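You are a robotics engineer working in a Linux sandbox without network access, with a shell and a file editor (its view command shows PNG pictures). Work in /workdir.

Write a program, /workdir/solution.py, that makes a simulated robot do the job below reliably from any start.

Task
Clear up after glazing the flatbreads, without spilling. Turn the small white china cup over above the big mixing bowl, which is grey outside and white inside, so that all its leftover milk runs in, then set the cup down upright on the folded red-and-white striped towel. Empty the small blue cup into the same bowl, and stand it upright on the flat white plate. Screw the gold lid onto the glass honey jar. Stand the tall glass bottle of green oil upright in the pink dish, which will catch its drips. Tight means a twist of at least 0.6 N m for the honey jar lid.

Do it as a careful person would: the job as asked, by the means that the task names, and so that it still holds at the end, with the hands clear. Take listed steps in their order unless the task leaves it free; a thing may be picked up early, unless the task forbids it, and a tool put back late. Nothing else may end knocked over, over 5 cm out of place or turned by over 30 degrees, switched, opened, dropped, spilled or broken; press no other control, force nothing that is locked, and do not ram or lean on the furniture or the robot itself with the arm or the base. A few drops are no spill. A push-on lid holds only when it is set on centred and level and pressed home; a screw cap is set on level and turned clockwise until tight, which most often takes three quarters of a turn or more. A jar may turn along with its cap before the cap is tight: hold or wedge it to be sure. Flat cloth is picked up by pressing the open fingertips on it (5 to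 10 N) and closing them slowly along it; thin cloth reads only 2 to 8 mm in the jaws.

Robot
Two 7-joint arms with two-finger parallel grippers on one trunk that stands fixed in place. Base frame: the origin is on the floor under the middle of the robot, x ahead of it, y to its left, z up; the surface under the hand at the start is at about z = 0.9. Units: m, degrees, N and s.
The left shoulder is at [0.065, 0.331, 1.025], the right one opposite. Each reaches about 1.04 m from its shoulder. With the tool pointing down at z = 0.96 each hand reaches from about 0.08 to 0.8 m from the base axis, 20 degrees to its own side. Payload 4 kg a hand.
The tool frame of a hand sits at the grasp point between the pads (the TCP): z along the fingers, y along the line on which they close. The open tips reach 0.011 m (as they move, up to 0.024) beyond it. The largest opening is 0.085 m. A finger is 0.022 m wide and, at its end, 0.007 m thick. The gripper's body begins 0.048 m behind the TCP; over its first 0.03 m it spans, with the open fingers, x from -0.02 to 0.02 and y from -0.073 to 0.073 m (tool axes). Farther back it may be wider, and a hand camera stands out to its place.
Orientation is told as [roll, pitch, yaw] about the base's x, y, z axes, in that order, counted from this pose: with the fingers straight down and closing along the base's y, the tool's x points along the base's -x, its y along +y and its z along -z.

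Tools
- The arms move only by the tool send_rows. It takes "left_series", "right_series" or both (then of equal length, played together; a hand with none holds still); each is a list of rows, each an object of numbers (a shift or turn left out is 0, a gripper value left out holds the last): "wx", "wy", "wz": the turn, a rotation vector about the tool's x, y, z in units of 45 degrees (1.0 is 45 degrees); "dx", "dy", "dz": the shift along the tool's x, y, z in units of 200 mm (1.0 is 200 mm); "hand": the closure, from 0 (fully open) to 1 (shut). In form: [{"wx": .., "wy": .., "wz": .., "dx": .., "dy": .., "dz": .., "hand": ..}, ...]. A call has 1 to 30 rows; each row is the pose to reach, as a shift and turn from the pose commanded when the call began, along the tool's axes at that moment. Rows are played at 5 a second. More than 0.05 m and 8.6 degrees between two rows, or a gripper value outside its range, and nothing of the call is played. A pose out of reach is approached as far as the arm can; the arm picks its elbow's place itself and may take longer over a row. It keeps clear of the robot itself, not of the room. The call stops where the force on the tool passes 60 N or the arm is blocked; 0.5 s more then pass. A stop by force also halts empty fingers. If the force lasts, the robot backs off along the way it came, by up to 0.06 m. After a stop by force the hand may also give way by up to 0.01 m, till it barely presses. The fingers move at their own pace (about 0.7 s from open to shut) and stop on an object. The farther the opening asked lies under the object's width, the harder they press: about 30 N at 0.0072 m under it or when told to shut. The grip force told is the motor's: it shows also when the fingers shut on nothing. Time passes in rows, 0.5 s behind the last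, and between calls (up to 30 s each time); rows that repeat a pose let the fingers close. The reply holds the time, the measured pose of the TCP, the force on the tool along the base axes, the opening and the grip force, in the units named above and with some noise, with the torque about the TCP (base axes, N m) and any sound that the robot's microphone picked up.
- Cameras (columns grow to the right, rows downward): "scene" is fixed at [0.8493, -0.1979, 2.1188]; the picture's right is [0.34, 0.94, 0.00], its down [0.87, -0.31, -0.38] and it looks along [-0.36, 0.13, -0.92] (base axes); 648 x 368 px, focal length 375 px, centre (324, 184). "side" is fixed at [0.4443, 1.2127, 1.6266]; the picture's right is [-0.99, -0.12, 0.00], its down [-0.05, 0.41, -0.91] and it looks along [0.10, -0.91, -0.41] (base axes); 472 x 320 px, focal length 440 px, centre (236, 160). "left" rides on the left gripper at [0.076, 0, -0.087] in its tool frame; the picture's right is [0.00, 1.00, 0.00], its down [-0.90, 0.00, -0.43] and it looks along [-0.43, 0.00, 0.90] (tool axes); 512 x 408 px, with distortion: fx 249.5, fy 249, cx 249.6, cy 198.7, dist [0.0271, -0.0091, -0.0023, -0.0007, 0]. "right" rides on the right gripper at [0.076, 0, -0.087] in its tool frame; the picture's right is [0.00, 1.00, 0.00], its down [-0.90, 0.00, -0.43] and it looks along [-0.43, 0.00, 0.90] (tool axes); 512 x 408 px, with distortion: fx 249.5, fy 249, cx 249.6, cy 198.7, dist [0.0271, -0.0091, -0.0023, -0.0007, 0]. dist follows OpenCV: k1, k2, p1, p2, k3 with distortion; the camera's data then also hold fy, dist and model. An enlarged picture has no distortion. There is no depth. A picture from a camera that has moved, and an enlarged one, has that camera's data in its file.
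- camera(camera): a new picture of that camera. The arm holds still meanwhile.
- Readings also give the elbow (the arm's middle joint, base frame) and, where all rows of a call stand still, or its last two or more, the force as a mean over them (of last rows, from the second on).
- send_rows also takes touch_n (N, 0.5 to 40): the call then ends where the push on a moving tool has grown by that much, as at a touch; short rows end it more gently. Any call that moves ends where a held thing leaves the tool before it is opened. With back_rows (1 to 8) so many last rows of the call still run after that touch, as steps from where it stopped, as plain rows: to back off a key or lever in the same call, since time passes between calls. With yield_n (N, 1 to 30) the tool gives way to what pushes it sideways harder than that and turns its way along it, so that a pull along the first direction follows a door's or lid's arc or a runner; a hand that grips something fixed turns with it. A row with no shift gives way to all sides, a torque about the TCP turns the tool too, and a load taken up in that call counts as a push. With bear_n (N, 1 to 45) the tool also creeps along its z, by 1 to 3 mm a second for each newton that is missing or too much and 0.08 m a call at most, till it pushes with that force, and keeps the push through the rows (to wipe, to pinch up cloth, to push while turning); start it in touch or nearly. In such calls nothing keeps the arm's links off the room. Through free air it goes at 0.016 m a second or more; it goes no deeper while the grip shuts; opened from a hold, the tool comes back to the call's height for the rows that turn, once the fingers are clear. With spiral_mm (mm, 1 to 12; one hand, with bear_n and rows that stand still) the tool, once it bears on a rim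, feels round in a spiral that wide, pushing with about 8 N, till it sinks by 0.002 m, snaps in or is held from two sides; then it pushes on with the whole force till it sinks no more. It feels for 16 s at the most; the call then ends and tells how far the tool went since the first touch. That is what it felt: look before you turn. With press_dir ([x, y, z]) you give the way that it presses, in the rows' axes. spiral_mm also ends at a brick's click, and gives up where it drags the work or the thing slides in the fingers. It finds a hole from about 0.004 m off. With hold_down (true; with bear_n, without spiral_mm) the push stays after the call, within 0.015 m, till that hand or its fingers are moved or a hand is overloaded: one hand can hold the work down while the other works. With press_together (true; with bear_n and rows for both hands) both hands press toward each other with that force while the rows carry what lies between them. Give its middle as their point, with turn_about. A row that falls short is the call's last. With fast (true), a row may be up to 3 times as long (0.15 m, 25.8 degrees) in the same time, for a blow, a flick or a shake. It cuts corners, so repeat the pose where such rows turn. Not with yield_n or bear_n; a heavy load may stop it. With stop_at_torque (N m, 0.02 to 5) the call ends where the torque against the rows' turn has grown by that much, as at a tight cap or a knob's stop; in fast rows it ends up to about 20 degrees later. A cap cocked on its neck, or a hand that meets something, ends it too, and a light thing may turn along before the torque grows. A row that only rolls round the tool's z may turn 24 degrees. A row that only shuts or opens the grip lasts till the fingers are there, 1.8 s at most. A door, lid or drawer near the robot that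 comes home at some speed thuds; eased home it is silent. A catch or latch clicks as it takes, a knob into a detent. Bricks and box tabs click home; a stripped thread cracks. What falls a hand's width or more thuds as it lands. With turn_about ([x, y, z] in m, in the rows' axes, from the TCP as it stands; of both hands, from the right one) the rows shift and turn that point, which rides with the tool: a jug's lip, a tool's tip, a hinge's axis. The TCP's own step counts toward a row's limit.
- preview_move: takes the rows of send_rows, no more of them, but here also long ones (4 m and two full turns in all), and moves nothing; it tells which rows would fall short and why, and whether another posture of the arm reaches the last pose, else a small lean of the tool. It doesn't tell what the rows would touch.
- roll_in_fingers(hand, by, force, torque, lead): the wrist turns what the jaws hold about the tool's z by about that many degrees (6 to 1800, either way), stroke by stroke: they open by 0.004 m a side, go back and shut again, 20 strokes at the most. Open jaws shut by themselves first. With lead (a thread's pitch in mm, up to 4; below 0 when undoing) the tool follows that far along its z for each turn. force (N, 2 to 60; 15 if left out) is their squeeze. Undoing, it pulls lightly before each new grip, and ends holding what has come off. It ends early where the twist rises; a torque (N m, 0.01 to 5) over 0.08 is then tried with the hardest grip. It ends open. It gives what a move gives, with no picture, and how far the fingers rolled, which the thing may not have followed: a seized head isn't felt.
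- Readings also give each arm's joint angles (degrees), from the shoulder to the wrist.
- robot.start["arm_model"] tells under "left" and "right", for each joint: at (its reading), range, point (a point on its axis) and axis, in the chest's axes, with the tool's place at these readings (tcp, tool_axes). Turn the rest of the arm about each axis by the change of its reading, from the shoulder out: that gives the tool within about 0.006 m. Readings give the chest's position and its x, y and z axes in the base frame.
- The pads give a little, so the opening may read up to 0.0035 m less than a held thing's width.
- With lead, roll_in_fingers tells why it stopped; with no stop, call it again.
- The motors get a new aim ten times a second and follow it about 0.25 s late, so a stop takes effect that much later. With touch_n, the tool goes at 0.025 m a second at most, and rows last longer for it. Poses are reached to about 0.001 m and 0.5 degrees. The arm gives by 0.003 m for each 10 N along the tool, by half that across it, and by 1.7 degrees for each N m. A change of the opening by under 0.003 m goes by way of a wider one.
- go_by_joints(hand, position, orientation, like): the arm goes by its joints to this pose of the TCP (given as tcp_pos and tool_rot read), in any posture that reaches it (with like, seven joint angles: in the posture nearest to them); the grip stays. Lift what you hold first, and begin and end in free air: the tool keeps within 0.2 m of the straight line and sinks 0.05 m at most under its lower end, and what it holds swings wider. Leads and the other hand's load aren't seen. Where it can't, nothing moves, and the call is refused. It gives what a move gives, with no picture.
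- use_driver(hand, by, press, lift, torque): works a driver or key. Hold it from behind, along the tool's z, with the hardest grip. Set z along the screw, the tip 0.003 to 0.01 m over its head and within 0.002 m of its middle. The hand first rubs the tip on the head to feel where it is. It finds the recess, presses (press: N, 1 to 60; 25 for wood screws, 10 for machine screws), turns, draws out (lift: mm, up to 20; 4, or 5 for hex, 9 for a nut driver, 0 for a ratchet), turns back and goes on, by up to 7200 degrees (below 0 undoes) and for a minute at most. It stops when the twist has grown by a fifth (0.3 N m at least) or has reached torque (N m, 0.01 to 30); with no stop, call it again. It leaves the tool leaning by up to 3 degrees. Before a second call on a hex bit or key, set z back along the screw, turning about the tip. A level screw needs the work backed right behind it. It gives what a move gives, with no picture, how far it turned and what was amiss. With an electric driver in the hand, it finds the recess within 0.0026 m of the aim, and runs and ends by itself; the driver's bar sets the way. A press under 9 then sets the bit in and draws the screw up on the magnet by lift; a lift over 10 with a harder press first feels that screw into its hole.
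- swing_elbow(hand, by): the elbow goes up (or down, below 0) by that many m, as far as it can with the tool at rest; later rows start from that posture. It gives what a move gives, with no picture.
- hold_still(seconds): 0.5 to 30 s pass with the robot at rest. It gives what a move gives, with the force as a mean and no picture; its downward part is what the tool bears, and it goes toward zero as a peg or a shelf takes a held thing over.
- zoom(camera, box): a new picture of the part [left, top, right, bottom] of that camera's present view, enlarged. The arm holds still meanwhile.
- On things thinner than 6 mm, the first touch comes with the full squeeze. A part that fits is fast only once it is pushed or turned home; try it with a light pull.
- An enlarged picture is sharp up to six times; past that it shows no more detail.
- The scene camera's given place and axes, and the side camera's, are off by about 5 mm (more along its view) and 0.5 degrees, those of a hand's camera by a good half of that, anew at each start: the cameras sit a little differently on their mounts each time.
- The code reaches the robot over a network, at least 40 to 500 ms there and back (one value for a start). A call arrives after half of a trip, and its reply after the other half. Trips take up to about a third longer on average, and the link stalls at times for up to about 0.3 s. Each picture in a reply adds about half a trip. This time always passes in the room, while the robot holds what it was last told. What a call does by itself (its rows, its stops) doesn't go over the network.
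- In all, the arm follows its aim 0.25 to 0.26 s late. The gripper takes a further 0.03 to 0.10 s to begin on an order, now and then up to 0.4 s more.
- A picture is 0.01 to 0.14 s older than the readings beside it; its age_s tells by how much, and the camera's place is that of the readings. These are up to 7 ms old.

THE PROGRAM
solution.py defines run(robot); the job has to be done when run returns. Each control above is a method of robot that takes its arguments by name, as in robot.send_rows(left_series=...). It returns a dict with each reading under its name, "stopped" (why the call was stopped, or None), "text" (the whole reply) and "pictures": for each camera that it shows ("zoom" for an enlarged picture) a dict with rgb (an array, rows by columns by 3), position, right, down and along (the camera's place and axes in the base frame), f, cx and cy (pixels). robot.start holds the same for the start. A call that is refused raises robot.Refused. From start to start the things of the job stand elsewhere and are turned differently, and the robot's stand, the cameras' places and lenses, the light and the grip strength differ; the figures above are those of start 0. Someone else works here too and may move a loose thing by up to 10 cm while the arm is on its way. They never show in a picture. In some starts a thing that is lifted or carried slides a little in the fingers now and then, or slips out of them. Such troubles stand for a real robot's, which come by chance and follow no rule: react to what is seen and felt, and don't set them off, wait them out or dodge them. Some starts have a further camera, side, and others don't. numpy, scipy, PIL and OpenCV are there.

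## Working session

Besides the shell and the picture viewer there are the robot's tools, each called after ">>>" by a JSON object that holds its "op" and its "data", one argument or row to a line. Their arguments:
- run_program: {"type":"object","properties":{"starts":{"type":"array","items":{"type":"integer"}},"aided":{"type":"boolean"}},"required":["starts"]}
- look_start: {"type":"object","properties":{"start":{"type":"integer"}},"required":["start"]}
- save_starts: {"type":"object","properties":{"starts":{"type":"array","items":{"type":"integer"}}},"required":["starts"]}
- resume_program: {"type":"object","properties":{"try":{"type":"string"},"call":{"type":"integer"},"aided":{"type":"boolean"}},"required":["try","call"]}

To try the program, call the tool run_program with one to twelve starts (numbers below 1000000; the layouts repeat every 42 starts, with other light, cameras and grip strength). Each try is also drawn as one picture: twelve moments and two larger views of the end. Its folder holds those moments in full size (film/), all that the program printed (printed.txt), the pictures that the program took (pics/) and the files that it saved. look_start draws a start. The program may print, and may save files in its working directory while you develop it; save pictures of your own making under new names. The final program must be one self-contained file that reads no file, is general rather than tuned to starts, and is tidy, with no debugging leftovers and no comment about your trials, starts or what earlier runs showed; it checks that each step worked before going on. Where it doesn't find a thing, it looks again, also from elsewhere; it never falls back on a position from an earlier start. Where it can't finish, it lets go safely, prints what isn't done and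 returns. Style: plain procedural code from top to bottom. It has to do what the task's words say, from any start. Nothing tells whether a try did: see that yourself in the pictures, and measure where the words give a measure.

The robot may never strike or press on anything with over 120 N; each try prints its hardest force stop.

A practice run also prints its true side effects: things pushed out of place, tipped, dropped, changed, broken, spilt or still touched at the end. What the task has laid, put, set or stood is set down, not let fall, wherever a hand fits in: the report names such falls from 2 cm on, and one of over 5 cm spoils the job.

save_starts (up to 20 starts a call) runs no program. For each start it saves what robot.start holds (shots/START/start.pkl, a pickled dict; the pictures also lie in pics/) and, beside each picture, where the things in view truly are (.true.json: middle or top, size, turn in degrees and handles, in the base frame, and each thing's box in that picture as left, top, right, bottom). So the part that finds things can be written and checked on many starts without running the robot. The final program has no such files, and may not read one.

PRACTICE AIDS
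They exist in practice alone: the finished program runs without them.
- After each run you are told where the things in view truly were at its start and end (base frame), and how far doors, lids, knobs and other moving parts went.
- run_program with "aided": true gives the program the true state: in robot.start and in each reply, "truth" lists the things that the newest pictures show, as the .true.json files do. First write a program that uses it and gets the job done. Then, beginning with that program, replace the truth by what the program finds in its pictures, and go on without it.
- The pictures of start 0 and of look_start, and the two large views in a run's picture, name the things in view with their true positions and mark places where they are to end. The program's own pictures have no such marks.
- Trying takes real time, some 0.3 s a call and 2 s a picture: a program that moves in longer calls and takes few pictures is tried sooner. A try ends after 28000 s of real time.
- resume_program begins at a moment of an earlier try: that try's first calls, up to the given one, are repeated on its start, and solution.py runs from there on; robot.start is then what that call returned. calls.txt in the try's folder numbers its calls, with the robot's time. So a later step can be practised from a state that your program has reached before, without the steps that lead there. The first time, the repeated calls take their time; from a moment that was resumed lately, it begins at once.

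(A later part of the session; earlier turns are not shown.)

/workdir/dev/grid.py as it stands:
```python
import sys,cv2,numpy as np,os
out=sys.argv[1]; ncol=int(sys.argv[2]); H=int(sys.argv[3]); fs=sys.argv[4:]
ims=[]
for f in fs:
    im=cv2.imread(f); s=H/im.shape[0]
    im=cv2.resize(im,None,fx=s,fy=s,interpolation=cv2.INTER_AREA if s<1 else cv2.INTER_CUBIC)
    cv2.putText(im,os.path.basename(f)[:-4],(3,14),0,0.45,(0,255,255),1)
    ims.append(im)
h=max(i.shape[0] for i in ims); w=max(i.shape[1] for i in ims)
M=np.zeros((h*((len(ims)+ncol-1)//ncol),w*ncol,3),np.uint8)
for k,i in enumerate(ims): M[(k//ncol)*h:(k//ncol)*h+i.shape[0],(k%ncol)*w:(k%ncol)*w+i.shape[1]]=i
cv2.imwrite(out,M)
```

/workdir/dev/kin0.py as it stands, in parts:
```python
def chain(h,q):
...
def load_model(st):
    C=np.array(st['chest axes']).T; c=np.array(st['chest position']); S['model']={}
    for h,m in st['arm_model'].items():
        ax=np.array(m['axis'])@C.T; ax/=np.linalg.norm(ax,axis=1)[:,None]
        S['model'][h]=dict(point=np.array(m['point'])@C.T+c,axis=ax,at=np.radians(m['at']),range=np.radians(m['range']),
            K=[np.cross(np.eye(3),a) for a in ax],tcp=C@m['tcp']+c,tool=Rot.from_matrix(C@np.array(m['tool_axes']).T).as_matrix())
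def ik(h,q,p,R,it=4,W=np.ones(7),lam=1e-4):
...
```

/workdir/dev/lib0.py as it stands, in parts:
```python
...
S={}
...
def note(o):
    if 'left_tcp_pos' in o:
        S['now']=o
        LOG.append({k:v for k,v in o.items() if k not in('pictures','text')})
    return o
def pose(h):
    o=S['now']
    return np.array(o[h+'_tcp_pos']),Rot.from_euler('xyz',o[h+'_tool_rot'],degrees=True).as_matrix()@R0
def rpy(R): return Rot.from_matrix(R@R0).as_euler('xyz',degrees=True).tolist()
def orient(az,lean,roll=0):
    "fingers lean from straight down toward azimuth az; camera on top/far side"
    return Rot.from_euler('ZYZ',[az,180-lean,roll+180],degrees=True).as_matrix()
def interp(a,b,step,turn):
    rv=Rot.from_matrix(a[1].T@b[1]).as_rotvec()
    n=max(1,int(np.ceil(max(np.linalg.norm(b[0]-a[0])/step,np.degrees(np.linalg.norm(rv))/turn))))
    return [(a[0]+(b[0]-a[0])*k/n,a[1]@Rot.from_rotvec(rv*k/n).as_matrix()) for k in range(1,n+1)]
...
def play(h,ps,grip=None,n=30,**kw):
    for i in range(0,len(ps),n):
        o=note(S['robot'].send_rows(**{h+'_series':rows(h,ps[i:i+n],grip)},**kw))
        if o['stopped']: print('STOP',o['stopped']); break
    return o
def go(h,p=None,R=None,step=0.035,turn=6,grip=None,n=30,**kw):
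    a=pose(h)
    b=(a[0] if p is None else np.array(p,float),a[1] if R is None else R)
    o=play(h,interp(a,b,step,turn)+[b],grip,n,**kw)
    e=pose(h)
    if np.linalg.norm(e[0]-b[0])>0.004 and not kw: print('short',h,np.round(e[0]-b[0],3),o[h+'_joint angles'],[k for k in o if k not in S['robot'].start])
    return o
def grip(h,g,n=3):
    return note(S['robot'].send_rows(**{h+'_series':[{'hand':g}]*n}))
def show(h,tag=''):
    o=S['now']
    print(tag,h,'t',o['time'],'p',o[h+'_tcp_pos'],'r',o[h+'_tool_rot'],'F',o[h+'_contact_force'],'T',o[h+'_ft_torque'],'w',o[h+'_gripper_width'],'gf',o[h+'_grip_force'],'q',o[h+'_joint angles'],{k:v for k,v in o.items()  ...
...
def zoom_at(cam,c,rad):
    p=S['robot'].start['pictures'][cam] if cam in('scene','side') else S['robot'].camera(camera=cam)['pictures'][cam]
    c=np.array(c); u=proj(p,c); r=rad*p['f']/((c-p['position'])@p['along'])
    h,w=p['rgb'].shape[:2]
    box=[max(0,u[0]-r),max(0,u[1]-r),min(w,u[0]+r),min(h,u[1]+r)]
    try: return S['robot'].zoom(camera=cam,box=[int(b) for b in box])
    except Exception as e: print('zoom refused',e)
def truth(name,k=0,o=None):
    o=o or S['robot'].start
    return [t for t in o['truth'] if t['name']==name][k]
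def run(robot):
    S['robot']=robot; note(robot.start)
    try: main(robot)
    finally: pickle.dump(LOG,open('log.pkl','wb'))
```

View /workdir/v/a.png

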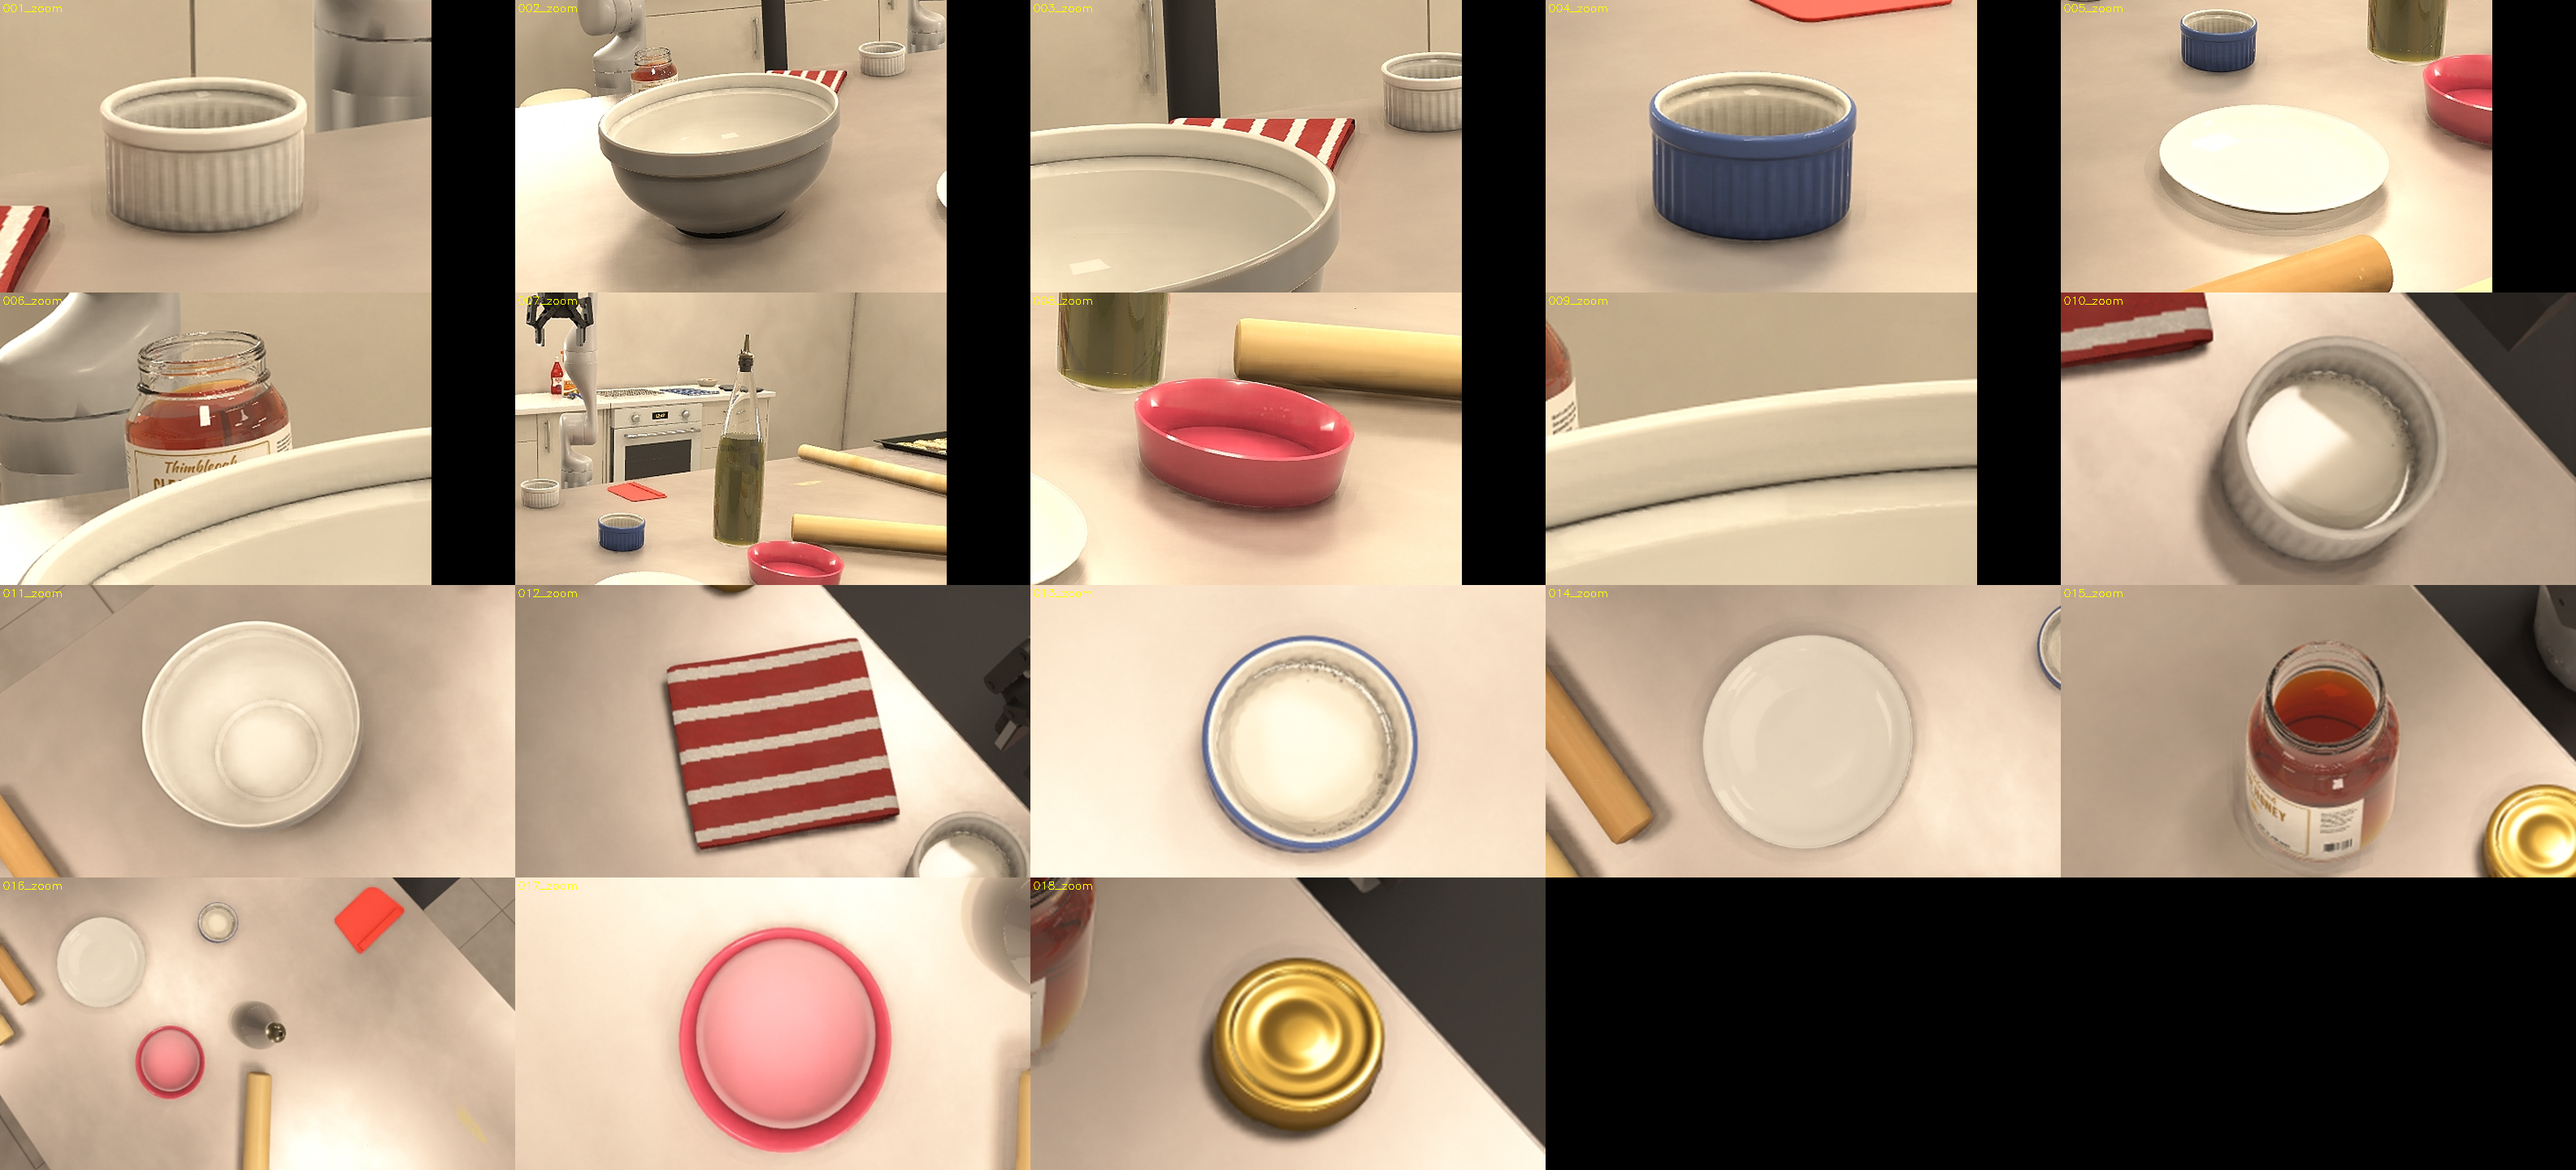

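```bash
cd /workdir; P=runs/009_start1/pics; python3 dev/grid.py v/a.png 4 380 $P/001*.png $P/002*.png $P/003*.png $P/021*.png $P/027*.png $P/029*.png $P/030*.png $P/031*.png $P/036*.png $P/038*.png $P/046*.png $P/047*.png; stat -c '%y %n' runs/009_start1/* ; cat > dev/t_ik.py <<'E'
import sys; exec(open('dev/lib0.py').read()); exec(open('dev/kin0.py').read())
st=pickle.load(open('shots/1/start.pkl','rb')); load_model(st)
L=pickle.load(open('runs/009_start1/log.pkl','rb'))
np.set_printoptions(precision=1,suppress=True,linewidth=200)
h='left'
def ps(o): S['now']=o; return pose(h)
for a,b in zip(L,L[1:]):
    qa=np.radians(a[h+'_joint angles']); qb=np.radians(b[h+'_joint angles'])
    if np.abs(qa-qb).max()<0.03: continue
    A,B=chain(h,qa),chain(h,qb)
    q=qa
    for p,R in interp((A[0][0],A[1][0]),(B[0][0],B[1][0]),0.01,2): q,e=ik(h,q,p,R,3)
    print(b['time'],'fk err mm',1000*(B[0][0]-ps(b)[0]),'dq',np.degrees(q[0]-qb),'elbow err',1000*(chain(h,q)[2][0,3]-B[2][0,3]))
E
python3 dev/t_ik.py
```

```text
1970-01-01 00:00:00.000000000 +0000 runs/009_start1/calls.txt
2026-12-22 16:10:25.427910775 +0000 runs/009_start1/film
1970-01-01 00:00:00.000000000 +0000 runs/009_start1/film.png
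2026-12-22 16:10:01.465310345 +0000 runs/009_start1/log.pkl
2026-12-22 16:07:24.730415640 +0000 runs/009_start1/pics
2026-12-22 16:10:01.465310345 +0000 runs/009_start1/printed.txt
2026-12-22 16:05:01.728501927 +0000 runs/009_start1/solution.py
1.8 fk err mm [ 0.  -0.4  0.1] dq [ 0.4 -0.   0.5  0.  -0.   0.   0. ] elbow err [-0.1 -0.2  0. ]
3.4 fk err mm [-0.1  0.4 -0.1] dq [ 0.3 -0.   0.3  0.  -0.   0.   0. ] elbow err [-0.  -0.1  0. ]
4.9 fk err mm [ 0.2 -0.1  0.2] dq [ 0.2 -0.   0.2  0.  -0.  -0.   0. ] elbow err [-0. -0.  0.]
7.2 fk err mm [ 0.3 -0.1 -0. ] dq [ 0.2 -0.   0.2  0.  -0.  -0.   0. ] elbow err [-0. -0.  0.]
8.8 fk err mm [ 0.1 -0.1  0.1] dq [ 0.2 -0.   0.3  0.  -0.  -0.   0. ] elbow err [-0. -0.  0.]
10.3 fk err mm [ 0.1 -0.3 -0.2] dq [ 0.2 -0.   0.2  0.  -0.   0.   0. ] elbow err [-0. -0.  0.]
11.3 fk err mm [ 0.1 -0.4  0. ] dq [ 0.1 -0.   0.1  0.  -0.   0.   0. ] elbow err [-0. -0.  0.]
12.9 fk err mm [-0.   0.1  0.3] dq [ 0.3 -0.   0.2  0.   0.  -0.  -0. ] elbow err [ 0.   0.2 -0. ]
14.4 fk err mm [-0.7 -0.4  0.1] dq [ 0.4 -0.   0.3  0.   0.  -0.  -0. ] elbow err [ 0.   0.3 -0. ]
16.0 fk err mm [ 0.2 -0.1 -0.2] dq [ 0. -0.  0.  0. -0.  0.  0.] elbow err [ 0. -0.  0.]
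17.3 fk err mm [-0.3 -0.3 -0.2] dq [ 0.2  0.   0.3  0.  -0.   0.1  0. ] elbow err [ 0.  -0.3 -0. ]
35.2 fk err mm [ 0.2  0.2 -0.1] dq [ 0.4 -0.   0.4  0.   0.  -0.  -0. ] elbow err [ 0.   0.1 -0. ]
36.8 fk err mm [0.1 0.4 0.2] dq [ 0.1 -0.   0.1  0.   0.  -0.  -0. ] elbow err [ 0.   0.1 -0. ]
38.8 fk err mm [ 0.2 -0.2  0.4] dq [-1.1 -0.3 -0.7 -0.  -4.7  0.3  4.6] elbow err [-0.9 -2.5 -0.4]
41.9 fk err mm [ 0.1  0.1 -0.1] dq [ 0.  -0.   0.1 -0.   0.  -0.  -0. ] elbow err [-0.  -0.1 -0. ]
45.3 fk err mm [-0.  -0.1 -0.1] dq [-3.5 -1.4 -1.5 -0.  -5.   1.7  4.7] elbow err [ -1.8 -12.9  -3.3]
47.8 fk err mm [-0.3 -0.2 -0.5] dq [-2.7  1.8 -4.9  0.1  5.7 -2.  -4.4] elbow err [ 4.4 12.9  4.4]
49.3 fk err mm [-0.7 -1.   0.6] dq [-0.5  0.4 -1.1  0.   0.9 -0.5 -0.4] elbow err [0.9 2.8 1.5]
50.9 fk err mm [ 0.1 -0.6  0.5] dq [ 0.5 -0.3  1.  -0.  -0.9  0.4  0.5] elbow err [-1.  -2.3 -1.1]
52.5 fk err mm [-0.3 -0.4  0.7] dq [ 1.7 -0.3  2.5 -0.1 -4.2  0.9  3.4] elbow err [-2.9 -4.5 -1. ]
55.2 fk err mm [ 0.3  0.6 -0.1] dq [ -3.5   0.6   1.1   0.7 -12.4   0.1  13.7] elbow err [3.4 9.8 1.7]
56.2 fk err mm [0.4 0.1 0.6] dq [-2.   0.1 -2.2  0.1 -5.   0.3  5.8] elbow err [3.3 4.8 0.4]
57.7 fk err mm [-0.5 -0.4  0.6] dq [-2.8  0.9 -4.3  0.1 -3.5  0.6  5.1] elbow err [5.5 9.2 3.2]
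59.3 fk err mm [ 0.2 -0.1  0.3] dq [ 0.2 -0.2  0.4 -0.   0.2 -0.1 -0.4] elbow err [-0.6 -1.2 -0.7]
60.5 fk err mm [-0.6 -0.7 -0.9] dq [-0.4  0.3 -0.7  0.  -0.2  0.2  0.7] elbow err [1.  2.1 1.4]
62.0 fk err mm [-0.2  0.1 -0.4] dq [-0.  0. -0.  0. -0.  0.  0.] elbow err [0.1 0.1 0. ]
63.7 fk err mm [ 0.2  0.3 -0.1] dq [ 0.1 -0.   0.2 -0.   0.3 -0.  -0.3] elbow err [-0.3 -0.4 -0.1]
64.9 fk err mm [-0.8 -1.   0. ] dq [-3.7  0.4 -5.3  0.2 -7.4  1.   9. ] elbow err [6.1 9.3 1.3]
66.4 fk err mm [-0.3 -0.2 -0.5] dq [-0.   0.  -0.   0.  -0.7  0.   0.7] elbow err [0.  0.1 0. ]
68.0 fk err mm [-0.2 -0.3  0.4] dq [ 0.4 -0.   1.4 -0.  -1.3 -0.   1.2] elbow err [-0.6 -0.9 -0.1]
69.5 fk err mm [ 0.1 -0.5  0.6] dq [ -8.    0.8 -12.4   0.3  16.5  -1.4 -13. ] elbow err [13.5 20.6  2.9]
70.5 fk err mm [ 0.2 -0.5  0.4] dq [-2.   0.3 -3.2  0.1  3.7 -0.6 -2.7] elbow err [3.3 5.7 1.2]
72.0 fk err mm [-0.2 -0.4  0.3] dq [-10.4   2.1 -18.5   0.5  24.6  -6.9 -17. ] elbow err [15.9 43.  10.2]
73.6 fk err mm [-0.1 -0.2 -0.6] dq [ -5.5   2.2 -12.    0.3  10.6  -6.1  -3.6] elbow err [ 6.4 31.  13.2]
75.3 fk err mm [0.4 0.3 0.7] dq [-5.7  1.8 -8.9  0.2  2.3 -4.3  0.5] elbow err [ 1.9 22.6  6.9]
76.9 fk err mm [ 0.6  0.3 -0.2] dq [ 0.2 -0.   0.2 -0.  -0.   0.1  0. ] elbow err [ 0.  -0.4 -0.1]
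77.8 fk err mm [ 0.3  0.3 -0.2] dq [-1.1  0.2 -1.3  0.   0.2 -0.3 -0.1] elbow err [-0.1  1.6  0.2]
79.4 fk err mm [-0.1 -0.2 -0.1] dq [-4.   0.8 -4.9  0.1  0.6 -1.3 -0.6] elbow err [-1.5  7.8  1.4]
80.6 fk err mm [ 0.2 -0.2  0.1] dq [ 1.3 -0.3  1.6 -0.  -0.2  0.5  0.3] elbow err [ 0.6 -2.9 -0.6]
82.1 fk err mm [-0.3 -0.2  0.3] dq [-3.2 -0.2 -2.7  0.1 -0.1  0.6  0.3] elbow err [ 0.2 -3.5  0.1]
83.7 fk err mm [ 0.  -0.   0.2] dq [-17.8  -2.7 -10.6   0.   -1.9   8.6   3.9] elbow err [-15.9 -45.1   6. ]
```

View /workdir/v/a.png

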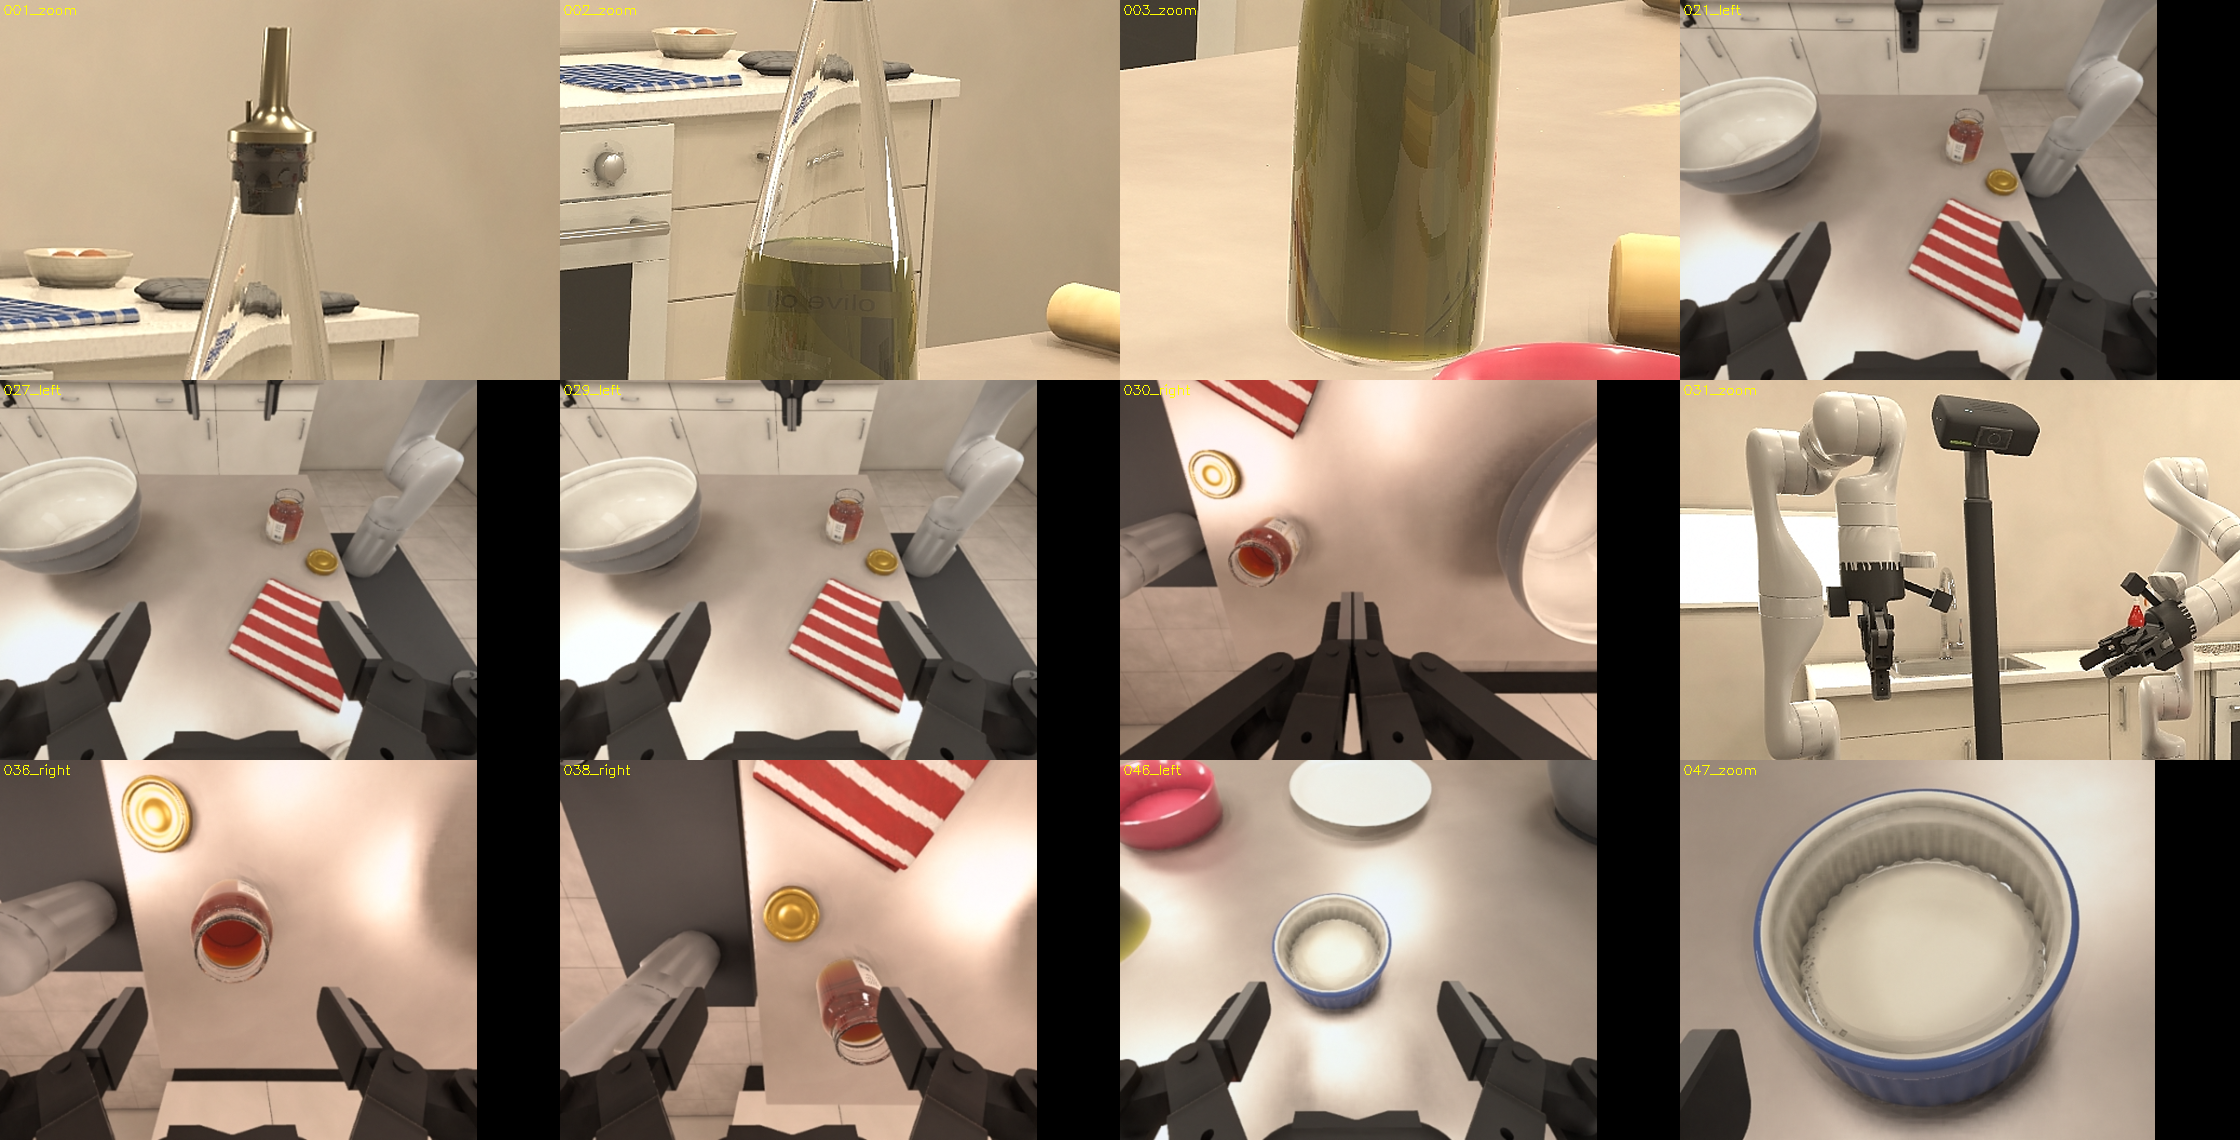

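```bash
cd /workdir; cat > dev/route0.py <<'E'
AIM={}
def P(v): return np.array(v[:3],float),orient(*v[3:6])
def route(h,wps,step=0.04,turn=7.5,grip=None,**kw):
    cur=AIM[h]; ps=[]
    for w in wps:
        w=np.array(w,float); d=w-cur
        n=1
        while True:
            seg=[P(cur+d*k/n) for k in range(n+1)]
            if np.linalg.norm(d[:3])/n<=step and max(np.degrees(Rot.from_matrix(a[1].T@b[1]).magnitude()) for a,b in zip(seg,seg[1:]))<=turn and np.abs(d[3:]).max()/n<90: break
            n+=1
        ps+=seg[1:]; cur=w
    AIM[h]=cur
    return play(h,ps+ps[-1:],grip,**kw)
def seen(*names):
    o=S['robot'].camera(camera='scene')
    for t in o['truth']:
        if t['name'] in names: print('   true',t['name'],t['centre'],t['yaw'],t['tilt'],t['foot_top_z'],{k:v for k,v in t.items() if k not in('name','centre','yaw','tilt','foot_top_z','size')})
    print('   wall',round(time.time()-T0))
T0=time.time()
E
cat > dev/e2.py <<'E'
def cup(robot):
    h='right'; c=np.array(truth('ramekin',1)['centre']); b=np.array(truth('stoneware mixing bowl')['centre']); pl=np.array(truth('side plate')['centre'])
    route('left',[[0.3,0.4,1.22,180,0,0]])
    th=55; side=1
    off=np.array([0.0,0,0])
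    R=orient(43,th); fwd=np.array([np.cos(np.radians(43)),np.sin(np.radians(43)),0])
    rim=np.array([c[0],c[1],0.946]); tcp=rim-side*0.039*R[:,1]-0.0055*fwd+[0,0,0.003]
    off=R.T@(rim-tcp); up=R.T@[0,0,1]
    def at(p,az,lean=th,roll=0): return [*(np.array(p)-orient(az,lean,roll)@off),az,lean,roll]
    route(h,[[0.45,-0.1,1.15,60,10,0],at(rim+[0,0,0.07],43)],grip=0.6); show(h,'hover')
    route(h,[at(rim,43)],step=0.015); show(h,'down')
    robot.camera(camera=h)
    grip(h,1,1); show(h,'gripped'); seen('ramekin')
    route(h,[at(rim+[0,0,0.05],43)],step=0.015); show(h,'lifted'); seen('ramekin')
    robot.camera(camera=h); zoom_at('side',rim+[0,0,0.05],0.1)
    route(h,[at(rim+[0,0,0.16],43),at([b[0],b[1],1.11],8)],step=0.03); show(h,'over bowl')
    s=1 if (orient(0,th,30)@off)[2]<(orient(0,th,0)@off)[2] else -1
    route(h,[at([b[0],b[1],1.09],8,70,s*80)]); show(h,'80'); seen('ramekin'); robot.camera(camera=h)
    route(h,[at([b[0],b[1],1.10],8,76,s*110)],turn=5); show(h,'110'); zoom_at('side',[b[0],b[1],1.08],0.16)
    route(h,[at([b[0],b[1],1.135],8,85,s*160)]); show(h,'160'); seen('ramekin'); robot.camera(camera=h); zoom_at('side',[b[0],b[1],1.08],0.16)
    route(h,[at([b[0],b[1],1.11],8,72,s*90),at([b[0],b[1],1.11],8)]); show(h,'back'); seen('ramekin'); robot.camera(camera=h)
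    route(h,[at([pl[0],pl[1],1.11],26),at([pl[0],pl[1],0.975],26)]); show(h,'above plate')
    route(h,[at([pl[0],pl[1],0.945],26)],step=0.005,touch_n=3); show(h,'touch')
    grip(h,0.6,1); show(h,'open'); seen('ramekin')
    go(h,pose(h)[0]+[0,0,0.07]); seen('ramekin'); zoom_at('scene',b,0.15)
def lid(robot):
    h='right'; j=np.array(truth('honey jar')['centre']); l=np.array(truth('honey jar lid')['centre'])
    route(h,[[l[0],l[1],1.0,180,0,0]],grip=0.1); show(h,'hover'); robot.camera(camera=h)
    route(h,[[l[0],l[1],0.921,180,0,0]],step=0.02); show(h,'down')
    grip(h,1,1); show(h,'gripped')
    route(h,[[l[0],l[1],1.05,180,0,0],[j[0],j[1],1.05,130,0,0],[j[0],j[1],1.03,130,0,0]]); show(h,'over jar'); robot.camera(camera=h); seen('honey jar','honey jar lid')
    route(h,[[j[0],j[1],1.025,130,0,0]]); show(h,'over jar')
    route(h,[[j[0],j[1],0.995,130,0,0]],step=0.004,touch_n=4); show(h,'touch'); seen('honey jar','honey jar lid')
    for k in range(5):
        note(robot.send_rows(right_series=[{'wz':a/45} for a in (15,30,45,60)],bear_n=8)); show(h,'turn'); seen('honey jar','honey jar lid')
    grip(h,0.15,1)
    note(robot.send_rows(right_series=[{'wz':-a/45} for a in range(20,301,20)])); show(h,'rewound')
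    grip(h,1,1)
    for f in (8,8,8,20,30,42):
        note(robot.send_rows(right_series=[{'wz':a/45} for a in ((15,30,45,60) if f==8 else (0,0,0,0,5,10,15,20))],bear_n=f)); show(h,f'turn {f}'); seen('honey jar','honey jar lid')
    go(h,pose(h)[0]+[0,0,0.04],step=0.01); show(h,'lift');seen('honey jar','honey jar lid'); zoom_at('side',j+[0,0,0.05],0.1)
def bottle(robot):
    h='left'; b=np.array(truth('olive oil bottle')['centre']); d=np.array(truth('deep dish')['centre'])
    route(h,[[0.4,0.25,1.22,320,0,0],[b[0]-0.12,b[1],1.238,360,90,0]]); show(h,'pre'); robot.camera(camera=h)
    route(h,[[b[0]-0.005,b[1],1.238,360,90,0]],step=0.025); show(h,'at'); robot.camera(camera=h)
    grip(h,1,1); show(h,'gripped'); seen('olive oil bottle')
    route(h,[[b[0]-0.005,b[1],1.31,360,90,0]],step=0.015); show(h,'lifted'); seen('olive oil bottle'); robot.camera(camera=h); zoom_at('side',[b[0],b[1],1.3],0.08)
    route(h,[[d[0]-0.005,d[1],1.31,360,90,0]],step=0.025); show(h,'over'); seen('olive oil bottle'); robot.camera(camera=h)
    route(h,[[d[0]-0.005,d[1],1.265,360,90,0]],step=0.015); show(h,'low')
    route(h,[[d[0]-0.005,d[1],1.235,360,90,0]],step=0.005,touch_n=8); show(h,'touch'); seen('olive oil bottle')
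    grip(h,0,1); show(h,'open')
    go(h,pose(h)[0]-[0.1,0,0]); seen('olive oil bottle','deep dish'); robot.camera(camera=h)
def main(robot):
    for h in ('left','right'): AIM[h]=np.array([*pose(h)[0],180,0,0])
    x=truth('olive oil bottle')['centre'][0]
    (cup if abs(x-0.68)<0.005 else lid if abs(x-0.66)<0.01 else bottle)(robot)
E
cat dev/lib0.py dev/kin0.py dev/route0.py dev/e2.py > solution.py
cat > dev/fake0.py <<'E'
import sys,glob
exec(open('solution.py').read())
class Fake:
    def __init__(s,n):
        s.start=pickle.load(open(f'shots/{n}/start.pkl','rb')); s.start['truth']=json.load(open(f'shots/{n}/pics/000_scene.true.json'))['things']; load_model(s.start)
        s.q={h:np.radians(s.start[h+'_joint angles']) for h in('left','right')}; s.t=0
    def rd(s):
        o=dict(s.start); o['time']=round(s.t,1)
        for h in s.q:
            p,R,_,_=chain(h,s.q[h]); o[h+'_tcp_pos']=p[0].round(4).tolist(); o[h+'_tool_rot']=np.round(rpy(R[0]),1).tolist(); o[h+'_joint angles']=np.degrees(s.q[h]).round(1).tolist()
        return o
    def send_rows(s,**k):
        for h in s.q:
            if h+'_series' in k:
                p0,R0_,_,_=chain(h,s.q[h]); s.t+=0.5+0.2*len(k[h+'_series'])
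                for r in k[h+'_series']:
                    p=p0[0]+R0_[0]@[0.2*r.get(a,0) for a in('dx','dy','dz')]; R=R0_[0]@Rot.from_rotvec([45*r.get(a,0) for a in('wx','wy','wz')],degrees=True).as_matrix()
                    q,e=ik(h,s.q[h],p,R,8); s.q[h]=q[0]
                    if e[0]>0.002: print('!!short',h,e,np.degrees(q).round())
        return s.rd()
    def camera(s,**k): return dict(s.start,truth=[])
    def zoom(s,**k): return s.start
run(Fake(int(sys.argv[1])))
E
for s in 1 2 15; do python3 dev/fake0.py $s | grep -v wall | sed 's/F \[.*gf//' | cut -c1-170; done
```

```text
!!short left [0.01869331] [[ 11.  -6.   9.  77.   1. 109. 175.]]
!!short left [0.04740542] [[ 16.  -8.  19.  80.   3. 108. 175.]]
!!short left [0.06327144] [[ 31. -11.  36.  82.   6. 107. 175.]]
!!short left [0.03299745] [[ 47. -14.  45.  82.  10. 107. 175.]]
hover right t 8.0 p [0.5655, 0.1848, 1.0191] r [-0.0, 55.0, -137.0]  0.1 q [50.4, 31.0, 5.4, 96.0, -18.2, -1.9, 14.3] {}
down right t 9.7 p [0.5654, 0.1848, 0.949] r [-0.0, 55.0, -137.0]  0.1 q [46.0, 37.6, -1.1, 100.0, -16.0, -13.1, 13.9] {}
gripped right t 10.4 p [0.5654, 0.1848, 0.949] r [-0.0, 55.0, -137.0]  0.1 q [46.0, 37.6, -1.1, 100.0, -16.0, -13.1, 13.9] {}
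lifted right t 11.9 p [0.5654, 0.1847, 0.999] r [-0.0, 55.0, -137.0]  0.1 q [48.8, 32.7, 3.2, 97.4, -18.0, -5.2, 14.7] {}
over bowl right t 16.2 p [0.698, -0.2082, 1.113] r [-0.0, 55.0, -172.0]  0.1 q [30.3, 16.2, 23.1, 101.1, -22.1, 9.5, 16.6] {}
80 right t 19.1 p [0.7151, -0.2376, 1.1281] r [-69.7, 9.4, 101.4]  0.1 q [-23.4, 22.4, -41.5, 109.9, -33.0, -22.7, -37.7] {}
110 right t 21.2 p [0.7136, -0.2582, 1.1372] r [-75.2, -19.4, 93.0]  0.1 q [-37.8, 29.9, -59.4, 113.9, -26.6, -34.4, -64.5] {}
160 right t 23.3 p [0.7092, -0.2827, 1.1495] r [-75.6, -69.4, 84.5]  0.1 q [-48.7, 48.9, -80.5, 119.0, -20.7, -52.5, -98.3] {}
back right t 28.6 p [0.6981, -0.2082, 1.113] r [-0.0, 55.0, -172.0]  0.1 q [32.3, 16.4, 25.7, 101.1, -26.9, 9.9, 21.1] {}
above plate right t 31.9 p [0.8319, 0.0947, 0.9781] r [-0.0, 55.0, -154.0]  0.1 q [37.3, 53.8, 17.4, 59.6, -31.4, 14.2, 18.6] {}
touch right t 34.0 p [0.8319, 0.0947, 0.948] r [-0.0, 55.0, -154.0]  0.1 q [36.2, 55.6, 14.5, 61.3, -31.7, 10.2, 20.4] {}
open right t 34.7 p [0.8319, 0.0947, 0.948] r [-0.0, 55.0, -154.0]  0.1 q [36.2, 55.6, 14.5, 61.3, -31.7, 10.2, 20.4] {}
hover right t 2.3 p [0.28, -0.2182, 0.9997] r [-0.0, -0.0, 0.0]  0.2 q [23.8, -5.0, -2.6, 120.3, -0.2, 64.7, 153.8] {}
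down right t 3.8 p [0.28, -0.218, 0.921] r [-0.0, -0.0, 0.0]  0.2 q [24.0, 2.4, -2.8, 130.6, 0.2, 47.0, 153.2] {}
gripped right t 4.5 p [0.28, -0.218, 0.921] r [-0.0, -0.0, 0.0]  0.2 q [24.0, 2.4, -2.8, 130.6, 0.2, 47.0, 153.2] {}
over jar right t 7.6 p [0.2911, -0.462, 1.0301] r [0.0, -0.0, -50.0]  0.2 q [0.2, -5.5, 27.5, 114.3, 2.7, 70.6, 156.4] {}
over jar right t 8.5 p [0.291, -0.462, 1.025] r [0.0, -0.0, -50.0]  0.2 q [0.1, -5.3, 27.6, 115.1, 2.6, 69.6, 156.6] {}
touch right t 10.8 p [0.291, -0.462, 0.995] r [0.0, -0.0, -50.0]  0.2 q [-0.3, -3.2, 28.4, 119.4, 1.7, 63.4, 158.0] {}
turn right t 12.1 p [0.291, -0.462, 0.995] r [0.0, -0.0, -110.0]  0.2 q [-3.2, -3.1, 25.7, 119.3, 1.5, 63.4, 98.2] {}
turn right t 13.4 p [0.291, -0.462, 0.995] r [0.0, 0.0, -170.0]  0.2 q [-5.8, -2.9, 23.2, 119.3, 1.3, 63.4, 38.5] {}
turn right t 14.7 p [0.291, -0.462, 0.995] r [-0.0, 0.0, 130.0]  0.2 q [-8.3, -2.8, 20.8, 119.2, 1.1, 63.4, -21.3] {}
turn right t 16.0 p [0.291, -0.462, 0.995] r [-0.0, 0.0, 70.0]  0.2 q [-10.7, -2.7, 18.5, 119.1, 1.0, 63.4, -81.2] {}
turn right t 17.3 p [0.291, -0.462, 0.995] r [-0.0, -0.0, 10.0]  0.2 q [-13.0, -2.6, 16.4, 119.1, 0.8, 63.4, -141.0] {}
rewound right t 21.5 p [0.291, -0.462, 0.995] r [0.0, -0.0, -50.0]  0.2 q [-0.5, -3.2, 28.2, 119.4, 1.7, 63.4, 158.0] {}
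turn 8 right t 23.5 p [0.291, -0.462, 0.995] r [0.0, -0.0, -110.0]  0.2 q [-3.4, -3.1, 25.5, 119.3, 1.5, 63.4, 98.3] {}
turn 8 right t 24.8 p [0.291, -0.462, 0.995] r [0.0, 0.0, -170.0]  0.2 q [-6.0, -2.9, 23.0, 119.2, 1.3, 63.4, 38.5] {}
turn 8 right t 26.1 p [0.291, -0.462, 0.995] r [-0.0, 0.0, 130.0]  0.2 q [-8.5, -2.8, 20.6, 119.2, 1.1, 63.4, -21.3] {}
turn 20 right t 28.2 p [0.291, -0.462, 0.995] r [-0.0, 0.0, 110.0]  0.2 q [-9.3, -2.8, 19.9, 119.2, 1.1, 63.4, -41.3] {}
turn 30 right t 30.3 p [0.291, -0.462, 0.995] r [-0.0, 0.0, 90.0]  0.2 q [-10.1, -2.7, 19.1, 119.1, 1.0, 63.4, -61.2] {}
turn 42 right t 32.4 p [0.291, -0.462, 0.995] r [-0.0, 0.0, 70.0]  0.2 q [-10.9, -2.7, 18.4, 119.1, 1.0, 63.4, -81.1] {}
lift right t 33.9 p [0.291, -0.462, 1.035] r [-0.0, 0.0, 70.0]  0.2 q [-10.5, -5.1, 17.8, 113.3, 1.7, 71.5, -82.2] {}
pre left t 7.8 p [0.586, 0.318, 1.238] r [169.5, 90.0, -10.5]  0.1 q [65.7, -8.0, 58.0, 135.3, -11.7, -42.7, 15.5] {}
at left t 9.5 p [0.701, 0.318, 1.2381] r [169.5, 90.0, -10.5]  0.1 q [51.8, 18.6, 63.5, 118.6, 15.3, -41.2, -28.5] {}
gripped left t 10.2 p [0.701, 0.318, 1.2381] r [169.5, 90.0, -10.5]  0.1 q [51.8, 18.6, 63.5, 118.6, 15.3, -41.2, -28.5] {}
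lifted left t 11.9 p [0.701, 0.318, 1.31] r [169.5, 90.0, -10.5]  0.1 q [58.7, 10.0, 66.5, 110.2, 16.6, -26.4, -24.2] {}
over left t 14.2 p [0.894, 0.343, 1.3101] r [169.5, 90.0, -10.5]  0.1 q [20.7, 34.7, 40.6, 73.3, 40.0, -21.2, -60.4] {}
low left t 15.7 p [0.894, 0.343, 1.265] r [169.5, 90.0, -10.5]  0.1 q [23.9, 38.3, 46.1, 78.8, 30.3, -27.7, -54.7] {}
touch left t 17.6 p [0.894, 0.343, 1.235] r [169.5, 90.0, -10.5]  0.1 q [25.1, 40.8, 48.1, 81.8, 25.4, -31.8, -52.0] {}
open left t 18.3 p [0.894, 0.343, 1.235] r [169.5, 90.0, -10.5]  0.1 q [25.1, 40.8, 48.1, 81.8, 25.4, -31.8, -52.0] {}
```

```bash
cd /workdir; sed -i "s/\[0.3,0.4,1.22,180,0,0\]/[0.3,0.4,1.22,230,0,0]/" dev/e2.py; cat dev/lib0.py dev/kin0.py dev/route0.py dev/e2.py > solution.py; python3 dev/fake0.py 1 | grep short
```

```text
(no output)
```

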